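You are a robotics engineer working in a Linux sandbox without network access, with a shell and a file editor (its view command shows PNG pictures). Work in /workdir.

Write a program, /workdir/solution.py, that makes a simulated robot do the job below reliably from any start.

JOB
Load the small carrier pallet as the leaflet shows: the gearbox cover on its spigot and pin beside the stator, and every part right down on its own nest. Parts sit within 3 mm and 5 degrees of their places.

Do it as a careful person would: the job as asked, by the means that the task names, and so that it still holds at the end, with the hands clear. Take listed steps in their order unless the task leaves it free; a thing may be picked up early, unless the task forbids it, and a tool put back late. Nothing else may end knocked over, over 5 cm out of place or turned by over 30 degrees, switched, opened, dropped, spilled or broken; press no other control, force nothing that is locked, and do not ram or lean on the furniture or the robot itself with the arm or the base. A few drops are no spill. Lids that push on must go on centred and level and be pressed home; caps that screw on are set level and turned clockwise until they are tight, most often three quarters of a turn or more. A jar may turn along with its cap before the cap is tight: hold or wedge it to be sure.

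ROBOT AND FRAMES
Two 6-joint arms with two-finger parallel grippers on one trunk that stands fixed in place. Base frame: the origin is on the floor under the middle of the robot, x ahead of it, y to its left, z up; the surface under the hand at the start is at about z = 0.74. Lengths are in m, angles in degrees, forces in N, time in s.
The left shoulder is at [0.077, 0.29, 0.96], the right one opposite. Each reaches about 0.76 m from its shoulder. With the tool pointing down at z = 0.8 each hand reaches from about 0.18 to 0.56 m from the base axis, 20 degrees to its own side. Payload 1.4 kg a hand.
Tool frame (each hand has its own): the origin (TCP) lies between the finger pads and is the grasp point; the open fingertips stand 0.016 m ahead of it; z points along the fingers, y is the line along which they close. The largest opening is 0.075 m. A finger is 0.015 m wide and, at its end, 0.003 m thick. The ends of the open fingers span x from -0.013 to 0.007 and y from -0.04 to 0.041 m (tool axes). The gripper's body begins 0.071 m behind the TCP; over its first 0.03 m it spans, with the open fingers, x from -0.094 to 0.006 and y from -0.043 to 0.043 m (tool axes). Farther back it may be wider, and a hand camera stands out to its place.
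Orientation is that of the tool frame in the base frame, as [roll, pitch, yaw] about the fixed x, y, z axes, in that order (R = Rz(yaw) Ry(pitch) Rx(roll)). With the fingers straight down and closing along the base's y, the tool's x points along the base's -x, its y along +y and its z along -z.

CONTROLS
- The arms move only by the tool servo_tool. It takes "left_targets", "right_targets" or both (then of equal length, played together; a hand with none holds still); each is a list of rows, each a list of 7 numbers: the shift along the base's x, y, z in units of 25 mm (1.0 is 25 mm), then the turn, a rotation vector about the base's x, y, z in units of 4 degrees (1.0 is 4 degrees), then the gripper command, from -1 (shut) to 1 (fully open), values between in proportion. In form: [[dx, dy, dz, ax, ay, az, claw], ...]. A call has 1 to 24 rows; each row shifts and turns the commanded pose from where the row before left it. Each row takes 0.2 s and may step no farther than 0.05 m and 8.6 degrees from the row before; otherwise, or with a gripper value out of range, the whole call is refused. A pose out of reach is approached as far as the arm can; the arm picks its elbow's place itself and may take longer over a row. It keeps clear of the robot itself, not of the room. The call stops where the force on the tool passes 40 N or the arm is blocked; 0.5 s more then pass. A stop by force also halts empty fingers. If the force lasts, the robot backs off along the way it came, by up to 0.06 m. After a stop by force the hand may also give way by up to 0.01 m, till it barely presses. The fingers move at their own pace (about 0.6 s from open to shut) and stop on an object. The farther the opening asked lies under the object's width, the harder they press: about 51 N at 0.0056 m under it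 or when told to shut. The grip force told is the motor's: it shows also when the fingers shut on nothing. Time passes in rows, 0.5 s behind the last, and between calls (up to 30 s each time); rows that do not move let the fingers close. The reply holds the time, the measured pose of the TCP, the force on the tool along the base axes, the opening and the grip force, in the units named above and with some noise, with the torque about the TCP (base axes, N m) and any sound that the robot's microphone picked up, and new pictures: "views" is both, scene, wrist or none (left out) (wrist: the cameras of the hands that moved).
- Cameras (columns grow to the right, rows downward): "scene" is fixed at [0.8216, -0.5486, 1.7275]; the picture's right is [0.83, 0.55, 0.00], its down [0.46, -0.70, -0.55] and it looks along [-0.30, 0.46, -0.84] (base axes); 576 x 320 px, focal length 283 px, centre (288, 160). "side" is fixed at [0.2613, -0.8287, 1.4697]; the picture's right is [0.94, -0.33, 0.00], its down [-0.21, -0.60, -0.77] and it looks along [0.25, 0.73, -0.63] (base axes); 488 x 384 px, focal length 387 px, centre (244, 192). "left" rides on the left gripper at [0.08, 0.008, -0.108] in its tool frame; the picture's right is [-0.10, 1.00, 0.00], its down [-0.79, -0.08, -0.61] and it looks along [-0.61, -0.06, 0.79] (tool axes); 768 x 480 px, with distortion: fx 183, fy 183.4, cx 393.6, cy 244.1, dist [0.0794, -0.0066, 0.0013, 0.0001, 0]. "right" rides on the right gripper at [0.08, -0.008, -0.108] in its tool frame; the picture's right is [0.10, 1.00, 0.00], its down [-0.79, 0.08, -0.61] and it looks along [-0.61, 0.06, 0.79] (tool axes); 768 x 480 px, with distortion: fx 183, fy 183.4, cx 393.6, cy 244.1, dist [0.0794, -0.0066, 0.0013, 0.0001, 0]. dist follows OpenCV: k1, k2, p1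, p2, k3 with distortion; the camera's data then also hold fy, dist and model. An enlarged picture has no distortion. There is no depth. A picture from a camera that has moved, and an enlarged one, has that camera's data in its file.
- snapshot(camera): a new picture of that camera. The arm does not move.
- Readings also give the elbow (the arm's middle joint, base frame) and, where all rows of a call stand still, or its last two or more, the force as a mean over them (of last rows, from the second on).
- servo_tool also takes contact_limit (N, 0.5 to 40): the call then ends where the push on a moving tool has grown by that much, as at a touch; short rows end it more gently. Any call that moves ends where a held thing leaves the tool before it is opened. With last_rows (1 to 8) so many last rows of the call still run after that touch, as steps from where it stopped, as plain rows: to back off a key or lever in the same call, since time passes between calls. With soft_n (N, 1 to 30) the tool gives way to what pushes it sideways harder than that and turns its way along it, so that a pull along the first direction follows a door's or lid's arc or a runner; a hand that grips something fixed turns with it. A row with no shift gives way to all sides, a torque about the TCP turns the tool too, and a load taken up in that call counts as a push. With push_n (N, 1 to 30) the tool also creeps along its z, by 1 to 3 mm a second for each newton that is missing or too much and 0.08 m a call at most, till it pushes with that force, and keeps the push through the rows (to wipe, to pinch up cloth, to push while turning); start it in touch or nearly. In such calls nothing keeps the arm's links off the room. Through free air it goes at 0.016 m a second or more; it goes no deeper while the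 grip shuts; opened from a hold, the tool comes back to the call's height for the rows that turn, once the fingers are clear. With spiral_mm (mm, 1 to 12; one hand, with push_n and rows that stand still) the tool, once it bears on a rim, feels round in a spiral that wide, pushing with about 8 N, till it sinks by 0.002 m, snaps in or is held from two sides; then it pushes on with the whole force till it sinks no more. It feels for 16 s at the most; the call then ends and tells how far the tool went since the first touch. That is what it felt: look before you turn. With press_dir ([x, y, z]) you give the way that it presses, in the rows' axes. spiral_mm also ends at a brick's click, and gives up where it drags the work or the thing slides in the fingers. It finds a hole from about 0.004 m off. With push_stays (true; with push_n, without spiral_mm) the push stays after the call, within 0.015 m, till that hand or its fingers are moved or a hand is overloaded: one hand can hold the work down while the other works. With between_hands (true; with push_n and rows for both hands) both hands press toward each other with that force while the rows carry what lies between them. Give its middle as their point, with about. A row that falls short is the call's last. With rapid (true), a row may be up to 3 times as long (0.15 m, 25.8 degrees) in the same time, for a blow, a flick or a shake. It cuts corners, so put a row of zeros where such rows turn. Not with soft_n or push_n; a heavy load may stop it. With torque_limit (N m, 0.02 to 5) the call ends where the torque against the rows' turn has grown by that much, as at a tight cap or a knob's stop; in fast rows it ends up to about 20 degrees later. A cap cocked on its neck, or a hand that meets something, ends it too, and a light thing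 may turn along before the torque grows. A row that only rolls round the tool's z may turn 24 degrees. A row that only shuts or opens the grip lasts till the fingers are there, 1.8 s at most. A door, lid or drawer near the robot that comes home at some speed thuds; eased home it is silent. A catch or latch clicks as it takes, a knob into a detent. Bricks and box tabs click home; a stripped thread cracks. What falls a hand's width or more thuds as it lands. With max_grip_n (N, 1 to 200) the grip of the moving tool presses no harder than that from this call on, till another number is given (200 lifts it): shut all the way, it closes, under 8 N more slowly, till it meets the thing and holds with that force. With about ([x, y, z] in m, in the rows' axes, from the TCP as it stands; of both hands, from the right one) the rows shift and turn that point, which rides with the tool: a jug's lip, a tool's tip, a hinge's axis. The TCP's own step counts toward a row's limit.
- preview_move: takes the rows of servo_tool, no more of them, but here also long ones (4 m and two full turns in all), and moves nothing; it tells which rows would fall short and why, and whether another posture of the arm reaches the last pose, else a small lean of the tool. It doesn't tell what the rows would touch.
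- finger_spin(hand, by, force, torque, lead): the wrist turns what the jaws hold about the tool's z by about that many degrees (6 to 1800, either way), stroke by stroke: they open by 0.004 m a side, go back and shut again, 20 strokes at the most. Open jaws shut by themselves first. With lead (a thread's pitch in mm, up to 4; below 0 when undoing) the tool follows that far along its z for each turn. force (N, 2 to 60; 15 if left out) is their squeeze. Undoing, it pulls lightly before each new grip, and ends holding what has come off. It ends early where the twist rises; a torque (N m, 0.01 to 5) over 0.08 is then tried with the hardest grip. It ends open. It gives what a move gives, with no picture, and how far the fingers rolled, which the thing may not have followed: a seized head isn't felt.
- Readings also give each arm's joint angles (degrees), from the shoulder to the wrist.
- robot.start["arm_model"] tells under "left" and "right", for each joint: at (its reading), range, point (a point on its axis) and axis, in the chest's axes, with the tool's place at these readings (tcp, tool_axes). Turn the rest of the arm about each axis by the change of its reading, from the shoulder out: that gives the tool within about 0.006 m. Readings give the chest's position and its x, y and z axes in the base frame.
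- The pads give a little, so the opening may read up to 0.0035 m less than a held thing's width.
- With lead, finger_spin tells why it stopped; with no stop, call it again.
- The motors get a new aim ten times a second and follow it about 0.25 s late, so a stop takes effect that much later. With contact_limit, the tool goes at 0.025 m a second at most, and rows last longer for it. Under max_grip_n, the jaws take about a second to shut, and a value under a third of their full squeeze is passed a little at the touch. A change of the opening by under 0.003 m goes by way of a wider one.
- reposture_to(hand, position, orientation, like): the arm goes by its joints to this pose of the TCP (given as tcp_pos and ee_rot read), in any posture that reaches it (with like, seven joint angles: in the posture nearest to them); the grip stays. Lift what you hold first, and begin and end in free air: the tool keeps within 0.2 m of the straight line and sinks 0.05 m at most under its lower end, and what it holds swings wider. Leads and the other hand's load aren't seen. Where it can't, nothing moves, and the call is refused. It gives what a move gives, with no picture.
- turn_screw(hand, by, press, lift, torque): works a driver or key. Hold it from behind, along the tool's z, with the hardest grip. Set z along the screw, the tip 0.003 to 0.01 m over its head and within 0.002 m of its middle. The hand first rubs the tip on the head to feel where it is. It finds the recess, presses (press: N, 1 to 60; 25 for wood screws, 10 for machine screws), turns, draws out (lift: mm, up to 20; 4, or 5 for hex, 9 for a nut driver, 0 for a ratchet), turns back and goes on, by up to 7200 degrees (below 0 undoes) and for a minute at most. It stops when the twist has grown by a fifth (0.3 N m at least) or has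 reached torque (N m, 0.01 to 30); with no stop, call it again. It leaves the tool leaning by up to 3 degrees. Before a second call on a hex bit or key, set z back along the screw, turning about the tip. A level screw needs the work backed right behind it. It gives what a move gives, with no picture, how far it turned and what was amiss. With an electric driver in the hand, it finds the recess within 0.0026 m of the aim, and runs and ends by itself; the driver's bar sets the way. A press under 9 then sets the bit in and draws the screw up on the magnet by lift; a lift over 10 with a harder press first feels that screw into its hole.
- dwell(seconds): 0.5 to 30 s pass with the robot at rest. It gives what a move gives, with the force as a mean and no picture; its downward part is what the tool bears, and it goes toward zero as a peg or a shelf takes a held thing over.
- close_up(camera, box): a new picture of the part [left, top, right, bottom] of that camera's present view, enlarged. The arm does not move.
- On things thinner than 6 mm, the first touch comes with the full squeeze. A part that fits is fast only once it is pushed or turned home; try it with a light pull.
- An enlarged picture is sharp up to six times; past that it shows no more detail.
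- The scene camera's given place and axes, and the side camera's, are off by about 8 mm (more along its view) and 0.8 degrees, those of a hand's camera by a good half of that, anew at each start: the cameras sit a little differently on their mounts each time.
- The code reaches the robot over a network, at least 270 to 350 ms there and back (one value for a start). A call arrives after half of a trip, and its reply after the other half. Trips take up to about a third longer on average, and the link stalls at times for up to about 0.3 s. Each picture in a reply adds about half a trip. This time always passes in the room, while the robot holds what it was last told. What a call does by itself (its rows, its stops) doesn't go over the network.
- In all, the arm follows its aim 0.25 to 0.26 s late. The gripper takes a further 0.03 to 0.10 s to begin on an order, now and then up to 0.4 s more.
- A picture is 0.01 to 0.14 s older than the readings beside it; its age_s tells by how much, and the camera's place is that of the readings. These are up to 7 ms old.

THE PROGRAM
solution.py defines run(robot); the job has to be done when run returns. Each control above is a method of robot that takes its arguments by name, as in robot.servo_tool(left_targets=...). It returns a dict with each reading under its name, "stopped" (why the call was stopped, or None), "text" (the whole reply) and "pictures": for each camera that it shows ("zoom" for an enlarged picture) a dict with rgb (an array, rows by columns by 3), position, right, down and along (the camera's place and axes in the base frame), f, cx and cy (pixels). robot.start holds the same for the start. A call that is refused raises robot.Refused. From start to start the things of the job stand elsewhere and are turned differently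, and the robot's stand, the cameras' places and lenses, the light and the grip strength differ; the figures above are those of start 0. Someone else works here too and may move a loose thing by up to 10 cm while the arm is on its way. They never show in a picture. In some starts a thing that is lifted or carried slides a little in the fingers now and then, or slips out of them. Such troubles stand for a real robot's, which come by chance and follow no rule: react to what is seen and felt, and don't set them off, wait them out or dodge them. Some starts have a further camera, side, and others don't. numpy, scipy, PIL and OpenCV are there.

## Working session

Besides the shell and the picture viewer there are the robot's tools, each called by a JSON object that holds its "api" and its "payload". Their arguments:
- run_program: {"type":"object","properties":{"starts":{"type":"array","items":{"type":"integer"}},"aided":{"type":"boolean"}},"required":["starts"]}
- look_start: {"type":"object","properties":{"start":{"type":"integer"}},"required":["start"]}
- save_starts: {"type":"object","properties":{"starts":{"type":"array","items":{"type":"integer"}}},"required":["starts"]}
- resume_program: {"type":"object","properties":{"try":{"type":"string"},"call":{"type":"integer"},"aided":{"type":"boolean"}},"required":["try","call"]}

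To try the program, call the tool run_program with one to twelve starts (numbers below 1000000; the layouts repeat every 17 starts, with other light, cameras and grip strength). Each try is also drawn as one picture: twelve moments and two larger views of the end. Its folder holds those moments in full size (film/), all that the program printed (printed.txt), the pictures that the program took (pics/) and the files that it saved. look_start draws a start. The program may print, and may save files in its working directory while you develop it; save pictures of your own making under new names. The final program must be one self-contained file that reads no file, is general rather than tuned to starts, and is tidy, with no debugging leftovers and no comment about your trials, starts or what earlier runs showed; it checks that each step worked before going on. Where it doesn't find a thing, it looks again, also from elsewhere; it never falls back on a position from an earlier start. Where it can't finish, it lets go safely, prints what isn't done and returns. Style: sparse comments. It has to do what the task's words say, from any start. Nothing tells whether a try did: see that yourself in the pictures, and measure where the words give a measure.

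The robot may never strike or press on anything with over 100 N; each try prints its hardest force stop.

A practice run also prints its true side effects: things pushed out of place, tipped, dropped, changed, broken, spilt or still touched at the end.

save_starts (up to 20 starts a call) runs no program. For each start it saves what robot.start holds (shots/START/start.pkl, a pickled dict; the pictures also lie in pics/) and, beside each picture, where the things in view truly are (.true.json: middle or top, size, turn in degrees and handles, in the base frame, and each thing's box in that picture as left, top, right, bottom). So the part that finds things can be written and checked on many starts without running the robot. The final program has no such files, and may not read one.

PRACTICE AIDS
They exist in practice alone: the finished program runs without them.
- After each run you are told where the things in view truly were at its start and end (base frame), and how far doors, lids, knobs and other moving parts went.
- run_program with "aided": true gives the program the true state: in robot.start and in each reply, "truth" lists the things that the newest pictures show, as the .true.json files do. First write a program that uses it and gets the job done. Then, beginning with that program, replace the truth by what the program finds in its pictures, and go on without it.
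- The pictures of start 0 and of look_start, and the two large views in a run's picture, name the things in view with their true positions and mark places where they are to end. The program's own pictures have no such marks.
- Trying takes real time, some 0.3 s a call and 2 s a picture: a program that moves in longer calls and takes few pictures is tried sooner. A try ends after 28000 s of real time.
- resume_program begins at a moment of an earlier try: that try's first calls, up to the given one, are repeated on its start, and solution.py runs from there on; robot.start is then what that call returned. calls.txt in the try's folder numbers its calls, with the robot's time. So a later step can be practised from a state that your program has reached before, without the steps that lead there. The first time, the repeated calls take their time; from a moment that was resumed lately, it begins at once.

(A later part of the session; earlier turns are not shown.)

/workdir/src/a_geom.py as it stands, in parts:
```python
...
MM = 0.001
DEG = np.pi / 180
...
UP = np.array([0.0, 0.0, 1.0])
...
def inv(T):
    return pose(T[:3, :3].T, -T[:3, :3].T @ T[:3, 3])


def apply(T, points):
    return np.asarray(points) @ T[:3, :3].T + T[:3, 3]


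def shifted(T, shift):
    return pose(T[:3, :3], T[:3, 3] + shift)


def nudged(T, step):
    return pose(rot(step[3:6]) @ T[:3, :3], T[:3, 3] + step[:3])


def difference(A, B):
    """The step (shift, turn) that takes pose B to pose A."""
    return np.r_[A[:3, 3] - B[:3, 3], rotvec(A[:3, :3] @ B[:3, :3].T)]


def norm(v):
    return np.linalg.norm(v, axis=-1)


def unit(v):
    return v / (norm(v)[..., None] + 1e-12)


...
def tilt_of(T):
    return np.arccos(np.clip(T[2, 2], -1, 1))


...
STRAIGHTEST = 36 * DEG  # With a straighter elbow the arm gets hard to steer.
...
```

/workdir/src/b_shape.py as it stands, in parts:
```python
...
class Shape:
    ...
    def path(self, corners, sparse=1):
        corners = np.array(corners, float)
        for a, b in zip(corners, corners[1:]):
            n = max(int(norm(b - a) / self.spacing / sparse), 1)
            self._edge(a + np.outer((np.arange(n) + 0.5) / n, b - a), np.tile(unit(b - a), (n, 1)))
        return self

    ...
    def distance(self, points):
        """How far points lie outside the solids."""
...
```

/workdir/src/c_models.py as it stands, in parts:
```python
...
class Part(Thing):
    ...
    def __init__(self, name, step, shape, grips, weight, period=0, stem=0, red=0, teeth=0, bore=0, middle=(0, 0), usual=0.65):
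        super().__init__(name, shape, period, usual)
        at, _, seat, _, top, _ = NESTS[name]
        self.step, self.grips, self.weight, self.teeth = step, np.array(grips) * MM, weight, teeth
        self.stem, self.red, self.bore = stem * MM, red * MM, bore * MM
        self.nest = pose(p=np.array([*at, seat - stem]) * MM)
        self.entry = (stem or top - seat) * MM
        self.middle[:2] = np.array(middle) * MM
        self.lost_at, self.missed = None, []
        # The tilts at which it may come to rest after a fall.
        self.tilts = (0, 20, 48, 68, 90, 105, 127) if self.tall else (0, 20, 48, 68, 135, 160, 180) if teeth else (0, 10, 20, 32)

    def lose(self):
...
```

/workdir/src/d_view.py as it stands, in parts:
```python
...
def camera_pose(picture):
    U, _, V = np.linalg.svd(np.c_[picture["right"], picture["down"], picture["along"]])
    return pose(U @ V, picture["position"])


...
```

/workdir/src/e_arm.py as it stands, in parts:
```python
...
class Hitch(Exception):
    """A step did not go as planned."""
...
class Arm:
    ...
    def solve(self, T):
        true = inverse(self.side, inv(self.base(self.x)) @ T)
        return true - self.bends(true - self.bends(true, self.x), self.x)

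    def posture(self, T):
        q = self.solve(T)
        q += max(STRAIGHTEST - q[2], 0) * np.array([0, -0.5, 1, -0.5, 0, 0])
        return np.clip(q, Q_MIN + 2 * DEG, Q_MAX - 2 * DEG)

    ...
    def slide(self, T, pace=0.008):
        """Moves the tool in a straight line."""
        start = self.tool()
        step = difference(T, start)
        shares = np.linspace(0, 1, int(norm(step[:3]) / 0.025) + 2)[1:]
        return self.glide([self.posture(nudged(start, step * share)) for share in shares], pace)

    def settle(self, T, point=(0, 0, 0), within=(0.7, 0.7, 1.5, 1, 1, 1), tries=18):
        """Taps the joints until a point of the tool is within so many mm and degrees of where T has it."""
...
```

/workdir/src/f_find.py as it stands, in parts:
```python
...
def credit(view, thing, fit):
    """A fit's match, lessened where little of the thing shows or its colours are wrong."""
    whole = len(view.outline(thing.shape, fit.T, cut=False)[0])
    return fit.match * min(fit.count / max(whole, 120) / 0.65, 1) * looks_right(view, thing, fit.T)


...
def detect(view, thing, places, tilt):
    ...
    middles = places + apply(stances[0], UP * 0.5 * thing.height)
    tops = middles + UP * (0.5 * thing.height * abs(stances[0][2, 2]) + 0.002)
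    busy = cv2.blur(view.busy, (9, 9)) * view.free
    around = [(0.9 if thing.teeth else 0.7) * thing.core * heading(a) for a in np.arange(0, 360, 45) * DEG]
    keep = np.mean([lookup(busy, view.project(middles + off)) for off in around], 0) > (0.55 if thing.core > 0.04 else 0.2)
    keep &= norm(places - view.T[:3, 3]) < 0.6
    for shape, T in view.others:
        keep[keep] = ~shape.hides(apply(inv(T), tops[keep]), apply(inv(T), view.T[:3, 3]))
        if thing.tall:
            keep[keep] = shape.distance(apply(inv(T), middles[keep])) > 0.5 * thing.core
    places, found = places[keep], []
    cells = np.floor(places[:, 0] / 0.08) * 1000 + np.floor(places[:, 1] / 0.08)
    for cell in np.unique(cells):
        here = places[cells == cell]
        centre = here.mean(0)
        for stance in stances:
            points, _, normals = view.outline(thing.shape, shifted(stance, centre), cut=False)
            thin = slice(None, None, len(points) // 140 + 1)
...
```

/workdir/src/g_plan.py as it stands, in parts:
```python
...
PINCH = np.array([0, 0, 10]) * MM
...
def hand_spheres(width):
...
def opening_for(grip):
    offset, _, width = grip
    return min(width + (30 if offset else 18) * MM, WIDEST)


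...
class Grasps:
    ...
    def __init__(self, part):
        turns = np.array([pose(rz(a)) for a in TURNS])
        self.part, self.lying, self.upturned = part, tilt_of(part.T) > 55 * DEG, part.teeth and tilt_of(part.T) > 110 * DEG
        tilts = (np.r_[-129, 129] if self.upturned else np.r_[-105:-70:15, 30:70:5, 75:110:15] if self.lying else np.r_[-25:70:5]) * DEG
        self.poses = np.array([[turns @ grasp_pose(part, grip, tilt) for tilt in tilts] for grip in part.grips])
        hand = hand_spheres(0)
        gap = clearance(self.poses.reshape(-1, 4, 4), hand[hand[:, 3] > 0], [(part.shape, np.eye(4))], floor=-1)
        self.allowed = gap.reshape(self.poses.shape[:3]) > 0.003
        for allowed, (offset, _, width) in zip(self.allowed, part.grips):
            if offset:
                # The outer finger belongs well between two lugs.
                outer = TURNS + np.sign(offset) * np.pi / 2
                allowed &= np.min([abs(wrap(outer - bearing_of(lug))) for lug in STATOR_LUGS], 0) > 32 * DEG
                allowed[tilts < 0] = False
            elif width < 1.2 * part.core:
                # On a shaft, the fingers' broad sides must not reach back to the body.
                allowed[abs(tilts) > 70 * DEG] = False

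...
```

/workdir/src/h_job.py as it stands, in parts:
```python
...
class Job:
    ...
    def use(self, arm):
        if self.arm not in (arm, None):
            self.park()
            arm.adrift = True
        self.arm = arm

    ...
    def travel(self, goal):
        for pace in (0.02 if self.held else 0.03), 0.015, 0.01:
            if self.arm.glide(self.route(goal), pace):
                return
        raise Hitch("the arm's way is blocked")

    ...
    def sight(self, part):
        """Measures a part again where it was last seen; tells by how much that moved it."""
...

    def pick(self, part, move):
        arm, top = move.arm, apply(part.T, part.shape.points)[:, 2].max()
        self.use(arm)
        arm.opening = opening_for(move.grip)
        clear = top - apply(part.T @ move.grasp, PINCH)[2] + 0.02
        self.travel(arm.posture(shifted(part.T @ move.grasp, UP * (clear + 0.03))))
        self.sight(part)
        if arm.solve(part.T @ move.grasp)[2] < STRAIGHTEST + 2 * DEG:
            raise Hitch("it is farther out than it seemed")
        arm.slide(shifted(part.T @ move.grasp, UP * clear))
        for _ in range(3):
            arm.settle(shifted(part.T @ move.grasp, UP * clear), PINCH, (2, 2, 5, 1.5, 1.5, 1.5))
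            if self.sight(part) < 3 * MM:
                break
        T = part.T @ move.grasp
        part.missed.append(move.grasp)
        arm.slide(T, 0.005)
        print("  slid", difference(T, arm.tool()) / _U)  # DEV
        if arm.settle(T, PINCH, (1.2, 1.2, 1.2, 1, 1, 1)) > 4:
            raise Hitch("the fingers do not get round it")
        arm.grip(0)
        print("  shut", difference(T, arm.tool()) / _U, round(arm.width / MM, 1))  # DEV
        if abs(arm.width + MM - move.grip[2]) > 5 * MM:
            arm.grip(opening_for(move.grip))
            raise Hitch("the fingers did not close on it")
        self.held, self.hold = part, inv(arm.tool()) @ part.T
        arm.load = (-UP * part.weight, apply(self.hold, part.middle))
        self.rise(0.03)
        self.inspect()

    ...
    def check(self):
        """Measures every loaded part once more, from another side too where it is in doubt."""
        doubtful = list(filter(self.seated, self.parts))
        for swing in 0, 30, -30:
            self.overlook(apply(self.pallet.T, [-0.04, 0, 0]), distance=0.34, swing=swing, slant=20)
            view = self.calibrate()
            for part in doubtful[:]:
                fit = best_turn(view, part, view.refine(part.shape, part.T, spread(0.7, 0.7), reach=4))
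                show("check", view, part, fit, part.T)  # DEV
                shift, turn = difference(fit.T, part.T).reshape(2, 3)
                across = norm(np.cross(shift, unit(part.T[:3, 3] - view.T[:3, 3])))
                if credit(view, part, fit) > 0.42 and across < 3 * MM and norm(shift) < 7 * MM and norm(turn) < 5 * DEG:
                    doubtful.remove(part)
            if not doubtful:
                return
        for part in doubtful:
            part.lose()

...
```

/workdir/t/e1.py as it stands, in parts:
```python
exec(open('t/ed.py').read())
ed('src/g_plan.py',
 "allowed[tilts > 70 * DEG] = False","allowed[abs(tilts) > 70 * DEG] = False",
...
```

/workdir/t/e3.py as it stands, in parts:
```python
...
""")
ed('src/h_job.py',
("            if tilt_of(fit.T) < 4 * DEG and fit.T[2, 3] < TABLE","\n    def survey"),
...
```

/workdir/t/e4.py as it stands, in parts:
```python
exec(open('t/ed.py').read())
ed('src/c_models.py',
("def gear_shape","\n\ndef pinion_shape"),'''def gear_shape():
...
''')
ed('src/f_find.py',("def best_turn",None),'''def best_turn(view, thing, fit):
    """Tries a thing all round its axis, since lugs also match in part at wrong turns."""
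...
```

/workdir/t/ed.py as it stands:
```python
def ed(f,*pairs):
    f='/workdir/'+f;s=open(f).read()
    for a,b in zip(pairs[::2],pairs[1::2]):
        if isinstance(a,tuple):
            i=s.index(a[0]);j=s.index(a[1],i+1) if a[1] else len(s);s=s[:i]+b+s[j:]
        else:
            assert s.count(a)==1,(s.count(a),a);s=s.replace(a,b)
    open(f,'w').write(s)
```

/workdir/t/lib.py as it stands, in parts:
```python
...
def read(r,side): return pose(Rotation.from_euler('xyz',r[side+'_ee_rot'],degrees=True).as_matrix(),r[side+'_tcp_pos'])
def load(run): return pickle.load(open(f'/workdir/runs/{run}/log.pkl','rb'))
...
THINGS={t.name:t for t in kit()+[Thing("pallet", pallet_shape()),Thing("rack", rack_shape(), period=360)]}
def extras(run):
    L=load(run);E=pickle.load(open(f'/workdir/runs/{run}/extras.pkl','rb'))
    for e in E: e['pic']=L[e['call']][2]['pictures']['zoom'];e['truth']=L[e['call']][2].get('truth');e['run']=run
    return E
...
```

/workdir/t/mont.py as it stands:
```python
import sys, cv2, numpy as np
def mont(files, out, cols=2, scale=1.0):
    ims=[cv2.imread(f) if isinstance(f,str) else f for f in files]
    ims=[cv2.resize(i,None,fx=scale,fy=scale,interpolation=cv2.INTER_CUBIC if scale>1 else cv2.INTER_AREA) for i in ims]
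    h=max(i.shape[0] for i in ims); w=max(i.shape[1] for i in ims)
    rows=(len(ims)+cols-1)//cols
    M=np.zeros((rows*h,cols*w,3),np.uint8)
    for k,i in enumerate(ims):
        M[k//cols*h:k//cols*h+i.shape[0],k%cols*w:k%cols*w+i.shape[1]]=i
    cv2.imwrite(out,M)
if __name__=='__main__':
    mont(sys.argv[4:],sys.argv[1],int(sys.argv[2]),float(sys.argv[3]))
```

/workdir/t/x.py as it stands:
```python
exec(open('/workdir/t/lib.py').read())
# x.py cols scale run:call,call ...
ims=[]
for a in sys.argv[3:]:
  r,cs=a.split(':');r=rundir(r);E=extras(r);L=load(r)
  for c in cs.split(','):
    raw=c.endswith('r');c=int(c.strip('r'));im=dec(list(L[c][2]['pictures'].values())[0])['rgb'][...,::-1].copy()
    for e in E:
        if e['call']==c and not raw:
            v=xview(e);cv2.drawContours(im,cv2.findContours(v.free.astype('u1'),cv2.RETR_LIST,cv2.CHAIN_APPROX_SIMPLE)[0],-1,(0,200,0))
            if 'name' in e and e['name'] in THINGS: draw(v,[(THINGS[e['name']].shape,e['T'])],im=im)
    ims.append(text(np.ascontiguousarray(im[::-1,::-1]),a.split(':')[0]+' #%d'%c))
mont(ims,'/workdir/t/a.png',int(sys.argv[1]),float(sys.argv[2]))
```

```bash
cd /workdir; for d in runs/037_*; do echo $d $(grep '^DROP' $d/out.txt | sed 's/ [0-9]* (\[.*,//;s/DROP//' | tr '\n' ' ') '|' $(grep '^[a-z ]*: ' $d/out.txt | grep -v slipped | cut -c1-32 | tr '\n' ';'); done; for s in "3 rotor" "4 rotor" "30 narrow"; do set -- $s; grep -A300 "^DROP $2" runs/037_start$1/out.txt | grep -v -e tap -e pallet -e down | cut -c1-130 | head -14; done;  grep -e stator -e '  down' runs/037_start4/out.txt | grep -B22 'sight stator' | tail -23 | cut -c1-130
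```

```text
runs/037_start0 cover 11) stator 14) gear 26) pinion 0) |
runs/037_start10 cover 13) rotor 90) pinion 0) | rotor: it is not where it was;
runs/037_start14 cover 19) rotor 0) wide bearing 36) narrow bearing 180) |
runs/037_start16 gear 42) wide bearing 147) | gear: it is not where it was;
runs/037_start3 cover 13) stator 0) gear 0) rotor 90) | rotor: the fingers do not get ro;rotor: the fingers do not get ro;rotor: the fingers do not get ro;rotor: the fingers do not get ro;rotor: the fingers do not get ro;rotor: the fingers do not get ro;rotor: the fingers do not get ro;rotor: the fingers do not get ro;rotor: no grasp reaches it;
runs/037_start30 cover 19) stator 15) gear 21) rotor 0) narrow bearing 90) | stator: it has turned too far in;stator: it has turned too far in;narrow bearing: no grasp reaches;
runs/037_start4 cover 10) gear 0) rotor 90) | rotor: no grasp reaches it;
runs/037_start6 cover 15) stator 13) gear 42) rotor 48) |
runs/037_start7 cover 19) gear 0) rotor 0) pinion 108) |
runs/037_start8 cover 10) stator 15) gear 0) narrow bearing 0) pinion 90) |
DROP rotor 54 ([0.556, -0.069, 0.789], 0.751, 90)
rotor: it slipped out of the fingers
  #351 seek 0.63 rotor m0.63 n211 [0.4 0.6 -0.6 -0.8 0.2 -0.6] truth [556. -69.] 11 -12.0 90
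plan rotor 13.8/10.4 here 9.5 left tilt 65 [0. 12.] [-83. -70. 24. -95.] [-26. 55. 78. 9. 18. -103.] [-39. 29. 125. -49. 0. 0.]
  #356 sight rotor m0.62 n160 [1.6 0.2 1.5 -0.8 0.2 0.1] truth [556. -69.] 11 -12.0 90
  #359 sight rotor m0.65 n134 [0.2 -0.5 0.1 0. -0. -0.1] truth [556. -69.] 11 -12.0 90
  slid [-1.5 3.1 -14.5 0.9 1. 0.4]
  settle 18 [1. 1.6 -7.2 0.7 0.2 0.7]
rotor: the fingers do not get round it
plan rotor 22.0/16.6 here 15.7 left tilt 65 [0. 12.] [-83. -70. 24. -95.] [-26. 55. 77. 9. 19. -103.] [-39. 29. 125. -49. 0. 0.]
  #381 sight rotor m0.65 n159 [-4.5 -1.9 -0.1 -0. -0. -2.3] truth [554. -69.] 11 -14.0 90
  #386 sight rotor m0.65 n143 [0.3 0.2 -1.3 0.1 -0. -0. ] truth [554. -69.] 11 -14.0 90
  slid [-3.2 2.4 -16.6 0.7 0.9 0.3]
  settle 18 [-2.2 3.7 -15.4 2.1 1.6 0.6]
DROP rotor 92 ([0.781, 0.32, 0.767], 0.731, 90)
rotor: it slipped out of the fingers
  #243 seek 0.42 rotor m0.42 n152 [1.9 0.7 -3.1 -0.1 -0. 0.1] truth [783. 320.] -10 -168.0 90
  #244 seek 0.40 rotor m0.40 n176 [1.3 1.1 -1.9 0. 0. -0. ] truth [783. 320.] -10 -168.0 90
  #245 seek 0.36 rotor m0.36 n192 [-5.7 -3.7 4. 0. -0. -0.1] truth [783. 320.] -10 -168.0 90
  #249 seek 0.35 rotor m0.35 n196 [-0.3 -0. 0.4 0.1 0.1 -0.1] truth [783. 320.] -10 -168.0 90
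  #250 seek 0.36 rotor m0.36 n191 [-10.7 -8.8 6.4 0.1 0. -0. ] truth [783. 320.] -10 -168.0 90
  #254 seek 0.38 rotor m0.38 n192 [-0.3 -1.1 -3.3 0. -0. -0. ] truth [783. 320.] -10 -168.0 90
  #255 seek 0.35 rotor m0.35 n175 [0.5 0.1 -0.8 -0.1 -0.1 -0. ] truth [783. 320.] -10 -168.0 90
  #256 seek 0.32 rotor m0.32 n185 [-3.8 1.4 10.4 -0. -0. 0. ] truth [783. 320.] -10 -168.0 90
  #260 seek 0.28 rotor m0.28 n124 [0.9 0.6 0.6 -1. -1.5 -0.7] truth [783. 320.] -10 -168.0 90
  #289 seek 0.46 rotor m0.46 n167 [9.1 1.8 -7.9 -0. -0.1 0.1] truth [783. 320.] -10 -168.0 90
  #290 seek 0.61 rotor m0.61 n216 [-2.6 -1.1 0.6 0.3 0.1 -2.4] truth [783. 320.] -10 -168.0 90
plan rotor inf/inf here inf
DROP narrow bearing 17 ([0.511, -0.129, 0.78], 0.755, 90)
narrow bearing: it slipped out of the fingers
  #583 seek 0.28 narrow bearing m0.28 n193 [-9.3 -2.6 15.9 -4.3 -4.8 -3.6] truth [511. -129.] 15 4.0 90
  #587 seek 0.28 narrow bearing m0.28 n201 [-13.5 0.4 18.2 8.9 4.7 -1.1] truth [511. -129.] 15 4.0 90
  #591 seek 0.26 narrow bearing m0.26 n178 [-7.2 -8.1 7.8 -8.4 34.3 -5.6] truth [511. -129.] 15 4.0 90
  #595 seek 0.30 narrow bearing m0.30 n143 [-8.2 8.9 5.7 14.1 12.7 2.8] truth [511. -129.] 15 4.0 90
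  #650 seek 0.55 narrow bearing m0.55 n192 [-12.5 16.2 17. -4. -8.9 3.4] truth [511. -129.] 15 4.0 90
plan narrow bearing inf/inf here inf
narrow bearing: no grasp reaches it
Stopped: gave up narrow bearing
Not on its nest: narrow bearing, pinion
cpu 301
  #33 seek 0.74 stator m0.74 n547 [0.1 -0.2 -0.3 -0.1 0. -0.1] truth [643. 279.] 0 -50.0 0
   down 0 [0. -0.3 18.6 -0.1 0.1 0. ]
   down 0 [0.5 -0.1 16.9 -0. -0.1 -0. ]
   down 0 [0.3 0. 12.5 -0.2 0.2 -0. ]
   down 0 [0.2 -0.4 11.1 -0.2 0.2 -0. ]
   down 0 [0.4 -0.2 8.8 -0.3 0.2 -0. ]
   down 0 [0.9 -0.1 6.5 -0.3 0.2 -0. ]
   down 0 [0.1 -0.5 2.9 -0.4 0.3 -0. ]
   down 0 [0.2 -0.5 0. -0.2 0.2 -0. ]
plan stator 2.5/2.1 here 1.1 left tilt 25 [-42.5 26. ] [69. -105. 27. 0.] [-5. 61. 56. 36. 12. 28.] [13. 29. 108. 20. 15. 40.]
  #122 sight stator m0.76 n509 [-2.5 -1.7 1.1 -0. -0.3 -0.1] truth [643. 279.] 0 -50.0 0
  #125 sight stator m0.73 n500 [-0.2 -1.6 0.2 -0. -0.3 -0.2] truth [643. 279.] 0 -50.0 0
  #133 held w26.7 stator m0.72 n449 [0.2 -1.8 -0.9 -0.1 -0.2 -1.2] truth [640. 279.] 21 -51.0 1
  #135 held w26.7 stator m0.64 n451 [-0. -0. 0. -0. 0. -0.] truth [487. 412.] 58 -44.0 1
  #140 held w26.7 stator m0.64 n451 [-0. 0. 0. -0. -0.2 -0.1] truth [491. 414.] 46 -44.0 0
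   down 0 [-0.6 -0.6 14.3 -0.1 0.2 -0.2]
   down 0 [-0.8 -0.3 10.8 -0.1 0.4 -0.2]
   down 0 [0.4 -0. 9.2 -0. 0.3 -0.1]
   down 0 [-0.1 -0.2 7.4 -0. 0.2 -0.1]
   down 0 [0.4 0.3 5.7 0.1 0.2 -0.1]
   down 0 [-1. -0.1 2. -0. 0.5 -0.1]
   down 0 [-0.3 0. -1. 0. 0.4 -0.1]
  #155 sight stator m0.74 n512 [0.3 0.2 0.2 -0.2 -0.4 0.1] truth [491. 413.] 27 -44.0 0
```

```bash
cd /workdir && grep -A900 "^DROP rotor" runs/037_start3/out.txt | grep -e plan -e settle -e STOP | cut -c1-140; ls runs/037_start3/film | tr '\n' ' '; python3 t/x.py 3 0.65 037_start3:351,359,386 037_start30:582,650
```

```text
plan rotor 13.8/10.4 here 9.5 left tilt 65 [0. 12.] [-83. -70. 24. -95.] [-26. 55. 78. 9. 18. -103.] [-39. 29. 125. -49. 0. 0.]
  settle 18 [1. 1.6 -7.2 0.7 0.2 0.7]
plan rotor 22.0/16.6 here 15.7 left tilt 65 [0. 12.] [-83. -70. 24. -95.] [-26. 55. 77. 9. 19. -103.] [-39. 29. 125. -49. 0. 0.]
  settle 18 [-2.2 3.7 -15.4 2.1 1.6 0.6]
plan rotor 27.7/20.3 here 19.4 left tilt 65 [0. 12.] [-83. -70. 24. -95.] [-26. 56. 75. 10. 20. -101.] [-39. 29. 125. -49. 0. 0.]
  settle 18 [-2.3 4.4 -15. 2.2 1.7 0.8]
plan rotor 33.9/24.5 here 23.6 left tilt 65 [0. 12.] [-83. -70. 24. -95.] [-26. 57. 74. 12. 20. -100.] [-39. 29. 125. -49. 0. 0.]
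  settle 18 [0.2 1.8 -8.3 1.6 1. 0.2]
plan rotor 42.4/31.0 here 30.1 left tilt 65 [0. 12.] [-83. -70. 24. -95.] [-25. 57. 74. 12. 21. -99.] [-39. 29. 125. -49. 0. 0.]
  settle 18 [-1. 3.1 -9.5 1.5 1.1 0.5]
plan rotor 51.0/37.6 here 36.7 left tilt 65 [0. 12.] [-83. -70. 24. -95.] [-25. 57. 74. 12. 21. -100.] [-39. 29. 125. -49. 0. 0.]
  settle 18 [-1. 4.5 -14.8 1.5 0.9 1.2]
plan rotor 52.5/37.1 here 36.2 left tilt 65 [0. 12.] [-83. -70. 24. -95.] [-26. 57. 73. 12. 20. -100.] [-39. 29. 125. -49. 0. 0.]
  settle 18 [-2.1 5. -16.3 2. 1.1 0.9]
plan rotor 64.7/47.3 here 46.4 left tilt 65 [0. 12.] [-83. -70. 24. -95.] [-26. 57. 74. 12. 21. -100.] [-39. 29. 125. -49. 0. 0.]
  settle 18 [-2.6 3.9 -16.3 1.9 1.4 0.3]
plan rotor inf/inf here inf
00_0s.png 01_46s.png 02_80s.png 03_138s.png 04_213s.png 05_272s.png 06_376s.png 07_485s.png 08_683s.png 09_939s.png 10_1041s.png 11_1169s.png 
```

View /workdir/t/a.png

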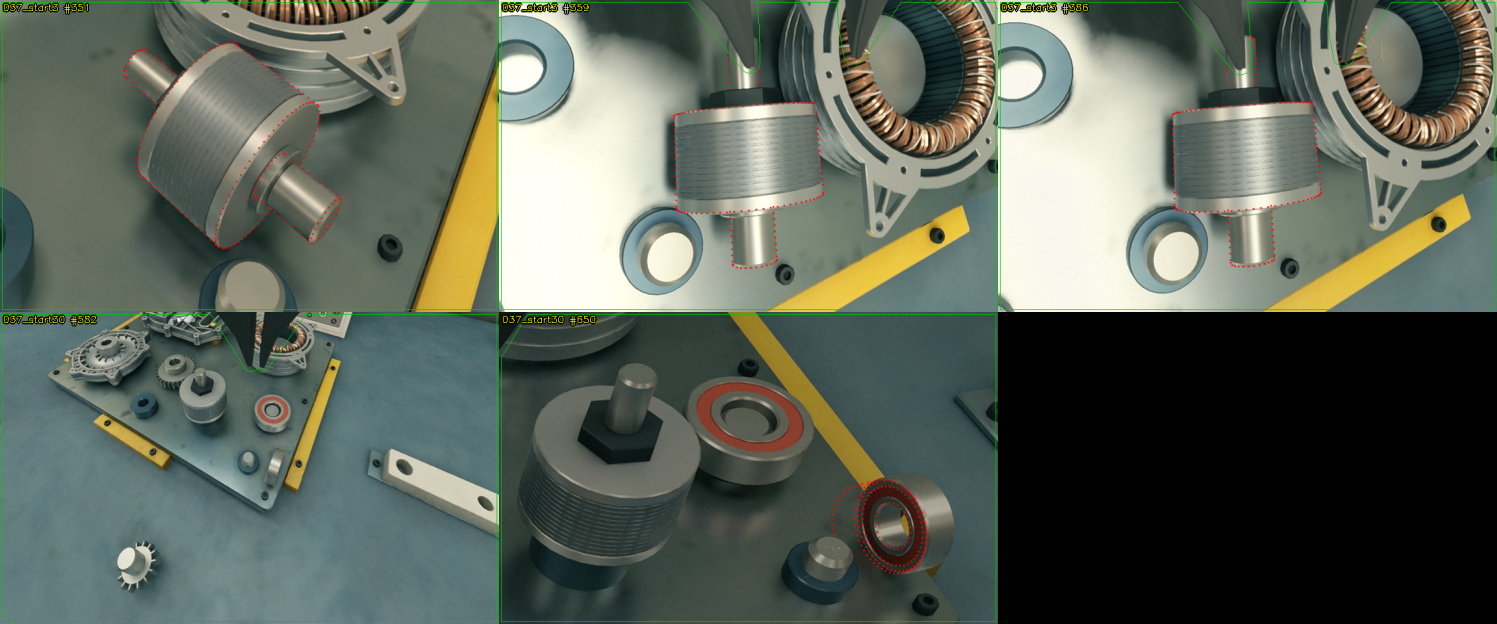

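```bash
cd /workdir && cat > t/an40.py <<'EOF'
exec(open('t/lib.py').read())
np.set_printoptions(precision=1)
r='037_start3';E=extras(r);L=load(r);side='left'
M=inv(read(L[0][2],side))@camera_pose(L[0][2]['pictures'][side])
for c in 359,386:
    e=[e for e in E if e['call']==c][0];T=e['C']@inv(M);r0=[x[2] for x in L[:c] if 'clock' in x[2]][-1]
    for k in range(c+1,c+21,3): print(k,L[k][2].get('left_tcp_pos'),L[k][2].get('left_force'),L[k][2].get('left_moment'))
    T=nudged(T,difference(read(L[c+18][2],side),read(r0,side)));S=hand_spheres(.03);P=apply(T,S[:,:3])
    print(T[:3,:3].round(2).tolist(),apply(inv(e['T'])@T,PINCH)/MM)
    for n,O in e['others']:
        d=THINGS[n].shape.distance(apply(inv(e['T'] if n=='rotor' else O),P))-S[:,3]
        if d.min()<.04: print(n,round(d.min()/MM,1),S[d.argmin()]/MM)
EOF
python3 t/an40.py
```

```text
360 [0.5592, -0.0442, 0.8338] [-5.6, 2.1, 2.3] [0.0, -0.04, 0.08]
363 [0.5598, -0.0433, 0.8337] [-5.2, 2.3, 2.7] [0.03, -0.1, 0.11]
366 [0.5588, -0.0449, 0.8328] [-4.9, 3.4, 4.6] [0.04, -0.06, 0.14]
369 [0.5561, -0.0439, 0.8262] [-3.2, 2.1, 4.4] [0.14, -0.12, 0.21]
372 [0.5561, -0.0447, 0.8261] [-3.3, 4.8, 6.4] [0.17, -0.16, 0.25]
375 [0.5568, -0.0426, 0.8263] [-4.8, 3.6, 3.5] [0.11, -0.16, 0.16]
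378 [0.5569, -0.0427, 0.8259] [-4.9, 3.4, 5.6] [0.11, -0.2, 0.24]
[[-0.36, -0.89, 0.28], [-0.84, 0.18, -0.51], [0.4, -0.43, -0.81]] [ -3.8 -14.3  65.5]
pallet 27.8 [-8.  17.5 15.   0. ]
cover 34.3 [-86.  12. -79.  12.]
stator 1.6 [ -8.  -17.5  15.    0. ]
gear 21.4 [-86.  36. -79.  12.]
rotor 1.3 [  7.  -17.   15.5   0. ]
387 [0.56, -0.0462, 0.8339] [0.1, 1.6, 3.4] [0.18, 0.13, 0.08]
390 [0.5597, -0.0464, 0.8328] [-0.5, 1.9, 4.5] [0.11, -0.01, 0.01]
393 [0.5589, -0.0466, 0.8326] [-8.2, 4.7, 5.7] [0.04, -0.12, 0.13]
396 [0.5586, -0.0474, 0.833] [5.2, 1.9, 3.7] [0.09, 0.02, 0.07]
399 [0.5573, -0.049, 0.8327] [-1.8, 5.6, 4.3] [0.02, -0.13, 0.09]
402 [0.5582, -0.0477, 0.8328] [5.7, -0.6, 4.6] [0.13, 0.01, 0.04]
405 [0.5589, -0.0461, 0.8328] [0.4, 0.9, 3.9] [0.04, -0.03, 0.08]
[[-0.41, -0.87, 0.29], [-0.82, 0.2, -0.54], [0.41, -0.46, -0.79]] [ -1.8 -23.2  64.4]
pallet 34.6 [-8.  17.5 15.   0. ]
cover 36.4 [-86.  12. -79.  12.]
stator 4.9 [ -8.  -17.5  15.    0. ]
gear 25.9 [-86.  36. -79.  12.]
rotor 0.1 [ 7.  17.  15.5  0. ]
```

```bash
cd /workdir && python3 - <<'EOF'
import sys; sys.path.insert(0,'t')
from ed import ed
ed('src/h_job.py',
('    def pick(self','        T = part.T @ move.grasp\n        part.missed'),'''    def pick(self, part, move):
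        arm, top = move.arm, apply(part.T, part.shape.points)[:, 2].max()
        clear = top - apply(part.T @ move.grasp, PINCH)[2] + 0.02

        def over(height):
            """Above the part, in the plane between the fingers."""
            T = part.T @ move.grasp
            way = UP - T[2, 1] * T[:3, 1]
            return shifted(T, way / way[2] * (clear + height))

        self.use(arm)
        arm.opening = opening_for(move.grip)
        self.travel(arm.posture(over(0.03)))
        self.sight(part)
        if arm.solve(part.T @ move.grasp)[2] < STRAIGHTEST + 2 * DEG:
            raise Hitch("it is farther out than it seemed")
        arm.slide(over(0))
        for _ in range(3):
            arm.settle(over(0), PINCH, (2, 2, 5, 1.5, 1.5, 1.5))
            if self.sight(part) < 3 * MM:
                break
''',
'''                shift, turn = difference(fit.T, part.T).reshape(2, 3)
                across = norm(np.cross(shift, unit(part.T[:3, 3] - view.T[:3, 3])))
                if credit(view, part, fit) > 0.42 and across < 3 * MM and norm(shift) < 7 * MM and norm(turn) < 5 * DEG:
''','''                shift, turn = difference(fit.T, self.pallet.T @ part.nest).reshape(2, 3)
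                across = norm(np.cross(shift, unit(part.T[:3, 3] - view.T[:3, 3])))
                askew = tilt_of(fit.T) > 5 * DEG or part.period and abs(turn[2]) > 3.5 * DEG
                if credit(view, part, fit) > 0.42 and across < 3 * MM and norm(shift) < 7 * MM and not askew:
''')
ed('src/g_plan.py','allowed[abs(tilts) > 70 * DEG] = False','allowed[(tilts < -70 * DEG) | (tilts > 95 * DEG)] = False')
ed('src/c_models.py',
'''        self.tilts = (0, 20, 48, 68, 90, 105, 127) if self.tall else (0, 20, 48, 68, 135, 160, 180) if teeth else (0, 10, 20, 32)
''','''        self.tilts = (0, 10, 20, 32) if period else (0, 20, 48, 68, 90) + ((105, 127) if self.tall else (135, 160, 180) if teeth else (34,))
''')
EOF
cat > t/an41.py <<'EOF'
exec(open('t/lib.py').read())
import collections
np.set_printoptions(precision=1)
D=collections.defaultdict(list)
for d in sorted(sum([glob.glob('runs/%s_*'%a) for a in sys.argv[1:]],[])):
    E=pickle.load(open(d+'/extras.pkl','rb'));P=[e for e in E if e['tag']=='pallet'][-1]['prior']
    for e in E:
        if e['tag']=='check':
            th=THINGS[e['name']];s,t=difference(e['T'],P@th.nest).reshape(2,3)
            D[e['name']].append([norm(np.cross(s,unit(e['prior'][:3,3]-e['C'][:3,3])))/MM,norm(s)/MM,tilt_of(e['T'])/DEG,abs(t[2])/DEG*(th.period>0)])
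for k,v in D.items(): print(k,len(v),*np.percentile(v,[50,90,100],0).T)
EOF
python3 t/an41.py 030 034 037; python3 t/an31.py '037_start30' narrow '(0,20,34,48,68,90)' .026
```

```text
cover 42 [0.9 1.4 2.3] [2.8 4.3 4.7] [0.2 0.5 1.1] [0.2 0.4 0.5]
stator 45 [1.7 2.2 3.7] [2.4 3.7 4.6] [0.2 0.4 0.8] [0.4 1.  1.6]
rotor 30 [0.4 0.8 2.2] [0.6 1.2 2.2] [0.4 0.6 0.7] [0. 0. 0.]
gear 27 [0.4 0.8 2.5] [0.9 1.4 2.6] [0.3 0.5 0.6] [0. 0. 0.]
shield 33 [0.8 1.2 1.6] [2.5 4.6 6.1] [1.1 1.5 1.6] [0.2 0.6 0.8]
wide bearing 30 [0.5 1.  3.1] [0.5 1.  3.1] [0.3 0.5 0.6] [0. 0. 0.]
narrow bearing 56 [0.5 0.8 2.2] [0.8 1.1 2.2] [0.3 1.  1.5] [0. 0. 0.]
pinion 29 [0.6 1.  2.2] [2.3 3.4 5. ] [0.4 0.8 4.6] [0. 0. 0.]
037_start30 narrow bearing 582 tilt 90 | 0.64 d65 t35, 0.59 d67 t54, 0.58 d66 t46, 0.58 d66 t46, 0.56 d67 t69, 0.53 d73 t83, 0.52 d69 t88, 4s
037_start30 narrow bearing 586 tilt 90 | 0.58 d68 t87, 0.56 d62 t55, 0.54 d63 t43, 0.54 d67 t61, 0.53 d65 t43, 0.53 d68 t93, 0.51 d67 t61, 4s
037_start30 narrow bearing 590 tilt 90 | 0.58 d68 t40, 0.57 d63 t88, 0.57 d68 t42, 0.55 d66 t88, 0.55 d63 t53, 0.52 d66 t40, 0.51 d68 t87, 4s
037_start30 narrow bearing 594 tilt 90 | 0.56 d66 t41, 0.54 d67 t59, 0.54 d66 t44, 0.54 d63 t57, 0.52 d69 t89, 0.50 d67 t82, 0.48 d70 t43, 4s
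```

```bash
cd /workdir && python3 - <<'EOF'
import sys; sys.path.insert(0,'t')
from ed import ed
ed('src/f_find.py','''        if thing.tall:
''','''        if thing.tall or not len(shape.boxes) and shape.drums[:, 4].max() > thing.core:
''')
EOF
python3 t/an31.py '037_start30' narrow '(0,20,34,48,68,90)' .026; grep -h 'check narrow' runs/037_*/out.txt | cut -c1-80; python3 t/x.py 2 0.8 037_start6:$(grep -m1 'check narrow' runs/037_start6/out.txt | awk '{print substr($1,2)}') 037_start30:586
```

```text
037_start30 narrow bearing 582 tilt 90 | 0.00 d26 t0, 0.00 d86 t0, 0.00 d27 t0, 0.00 d11 t0, 0.00 d92 t0, 0.00 d133 t0, 0.00 d133 t0, 4s
037_start30 narrow bearing 586 tilt 90 | 0.00 d84 t0, 0.00 d24 t0, 0.00 d37 t0, 0.00 d4 t0, 0.00 d133 t0, 0.00 d89 t0, 0.00 d141 t0, 5s
037_start30 narrow bearing 590 tilt 90 | 0.00 d31 t0, 0.00 d11 t0, 0.00 d29 t0, 0.00 d110 t0, 0.00 d94 t0, 0.00 d131 t0, 0.00 d94 t0, 5s
037_start30 narrow bearing 594 tilt 90 | 0.00 d43 t0, 0.00 d30 t0, 0.00 d17 t0, 0.00 d92 t0, 0.00 d110 t0, 0.00 d95 t0, 0.00 d132 t0, 4s
  #462 check narrow bearing m0.64 n207 [-1.5 -1.1 -0.4 1.5 -0.3 -0. ] truth [456
  #557 check narrow bearing m0.69 n214 [0.9 -0.3 -0.3 0.9 -0. -0. ] truth [456. 
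  #544 check narrow bearing m0.61 n212 [0.3 0.3 -0.8 0.7 0.2 -0. ] truth [456. -
  #523 check narrow bearing m0.65 n210 [1. 0.4 -0.7 0.5 0. -0. ] truth [456. -48
  #502 check narrow bearing m0.00 n0 [0. 0. 0. 0. 0. 0.] truth [456. -198.] 30 -
  #504 check narrow bearing m0.00 n0 [0. 0. 0. 0. 0. 0.] truth [456. -198.] 30 -
  #506 check narrow bearing m0.75 n213 [-0.2 -0.1 -0.1 0.1 0.3 -0. ] truth [456.
  #556 check narrow bearing m0.00 n0 [0. 0. 0. 0. 0. 0.] truth [456. -198.] 30 -
  #558 check narrow bearing m0.00 n0 [0. 0. 0. 0. 0. 0.] truth [456. -198.] 30 -
  #560 check narrow bearing m0.78 n212 [0. 0.1 -0.1 0. 0.2 -0. ] truth [456. -19
  #531 check narrow bearing m0.69 n206 [0.2 -0.2 -0.5 0.9 0.4 -0. ] truth [456. 
```

View /workdir/t/a.png

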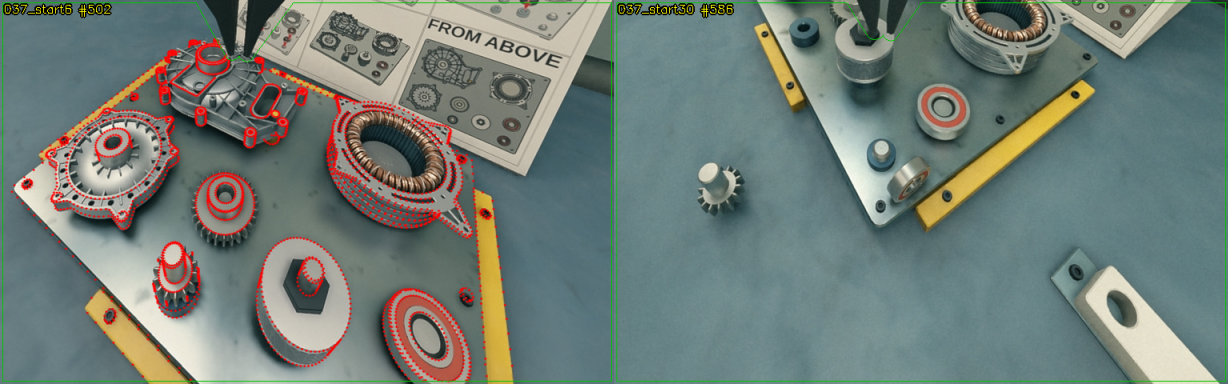

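```bash
cd /workdir; wc -l src/*.py; cat t/fin.sh; cat t/mk.sh; ls runs | tail -5
```

```text
  160 src/a_geom.py
   96 src/b_shape.py
  197 src/c_models.py
  181 src/d_view.py
  237 src/e_arm.py
  128 src/f_find.py
  157 src/g_plan.py
  463 src/h_job.py
 1619 total
cd /workdir; cat src/*.py | grep -v '# DEV$' > solution.py; python3 -c "import ast;ast.parse(open('solution.py').read())"; wc solution.py; grep -n -e 'show(' -e '_U' -e 'extra' -e 'print' solution.py
cd /workdir; cat src/*.py t/rec.py | sed "s/^DROP = None/DROP = ${1:-None}/" > solution.py; python3 -c "import ast;ast.parse(open('solution.py').read())"
037_start30
037_start4
037_start6
037_start7
037_start8
```

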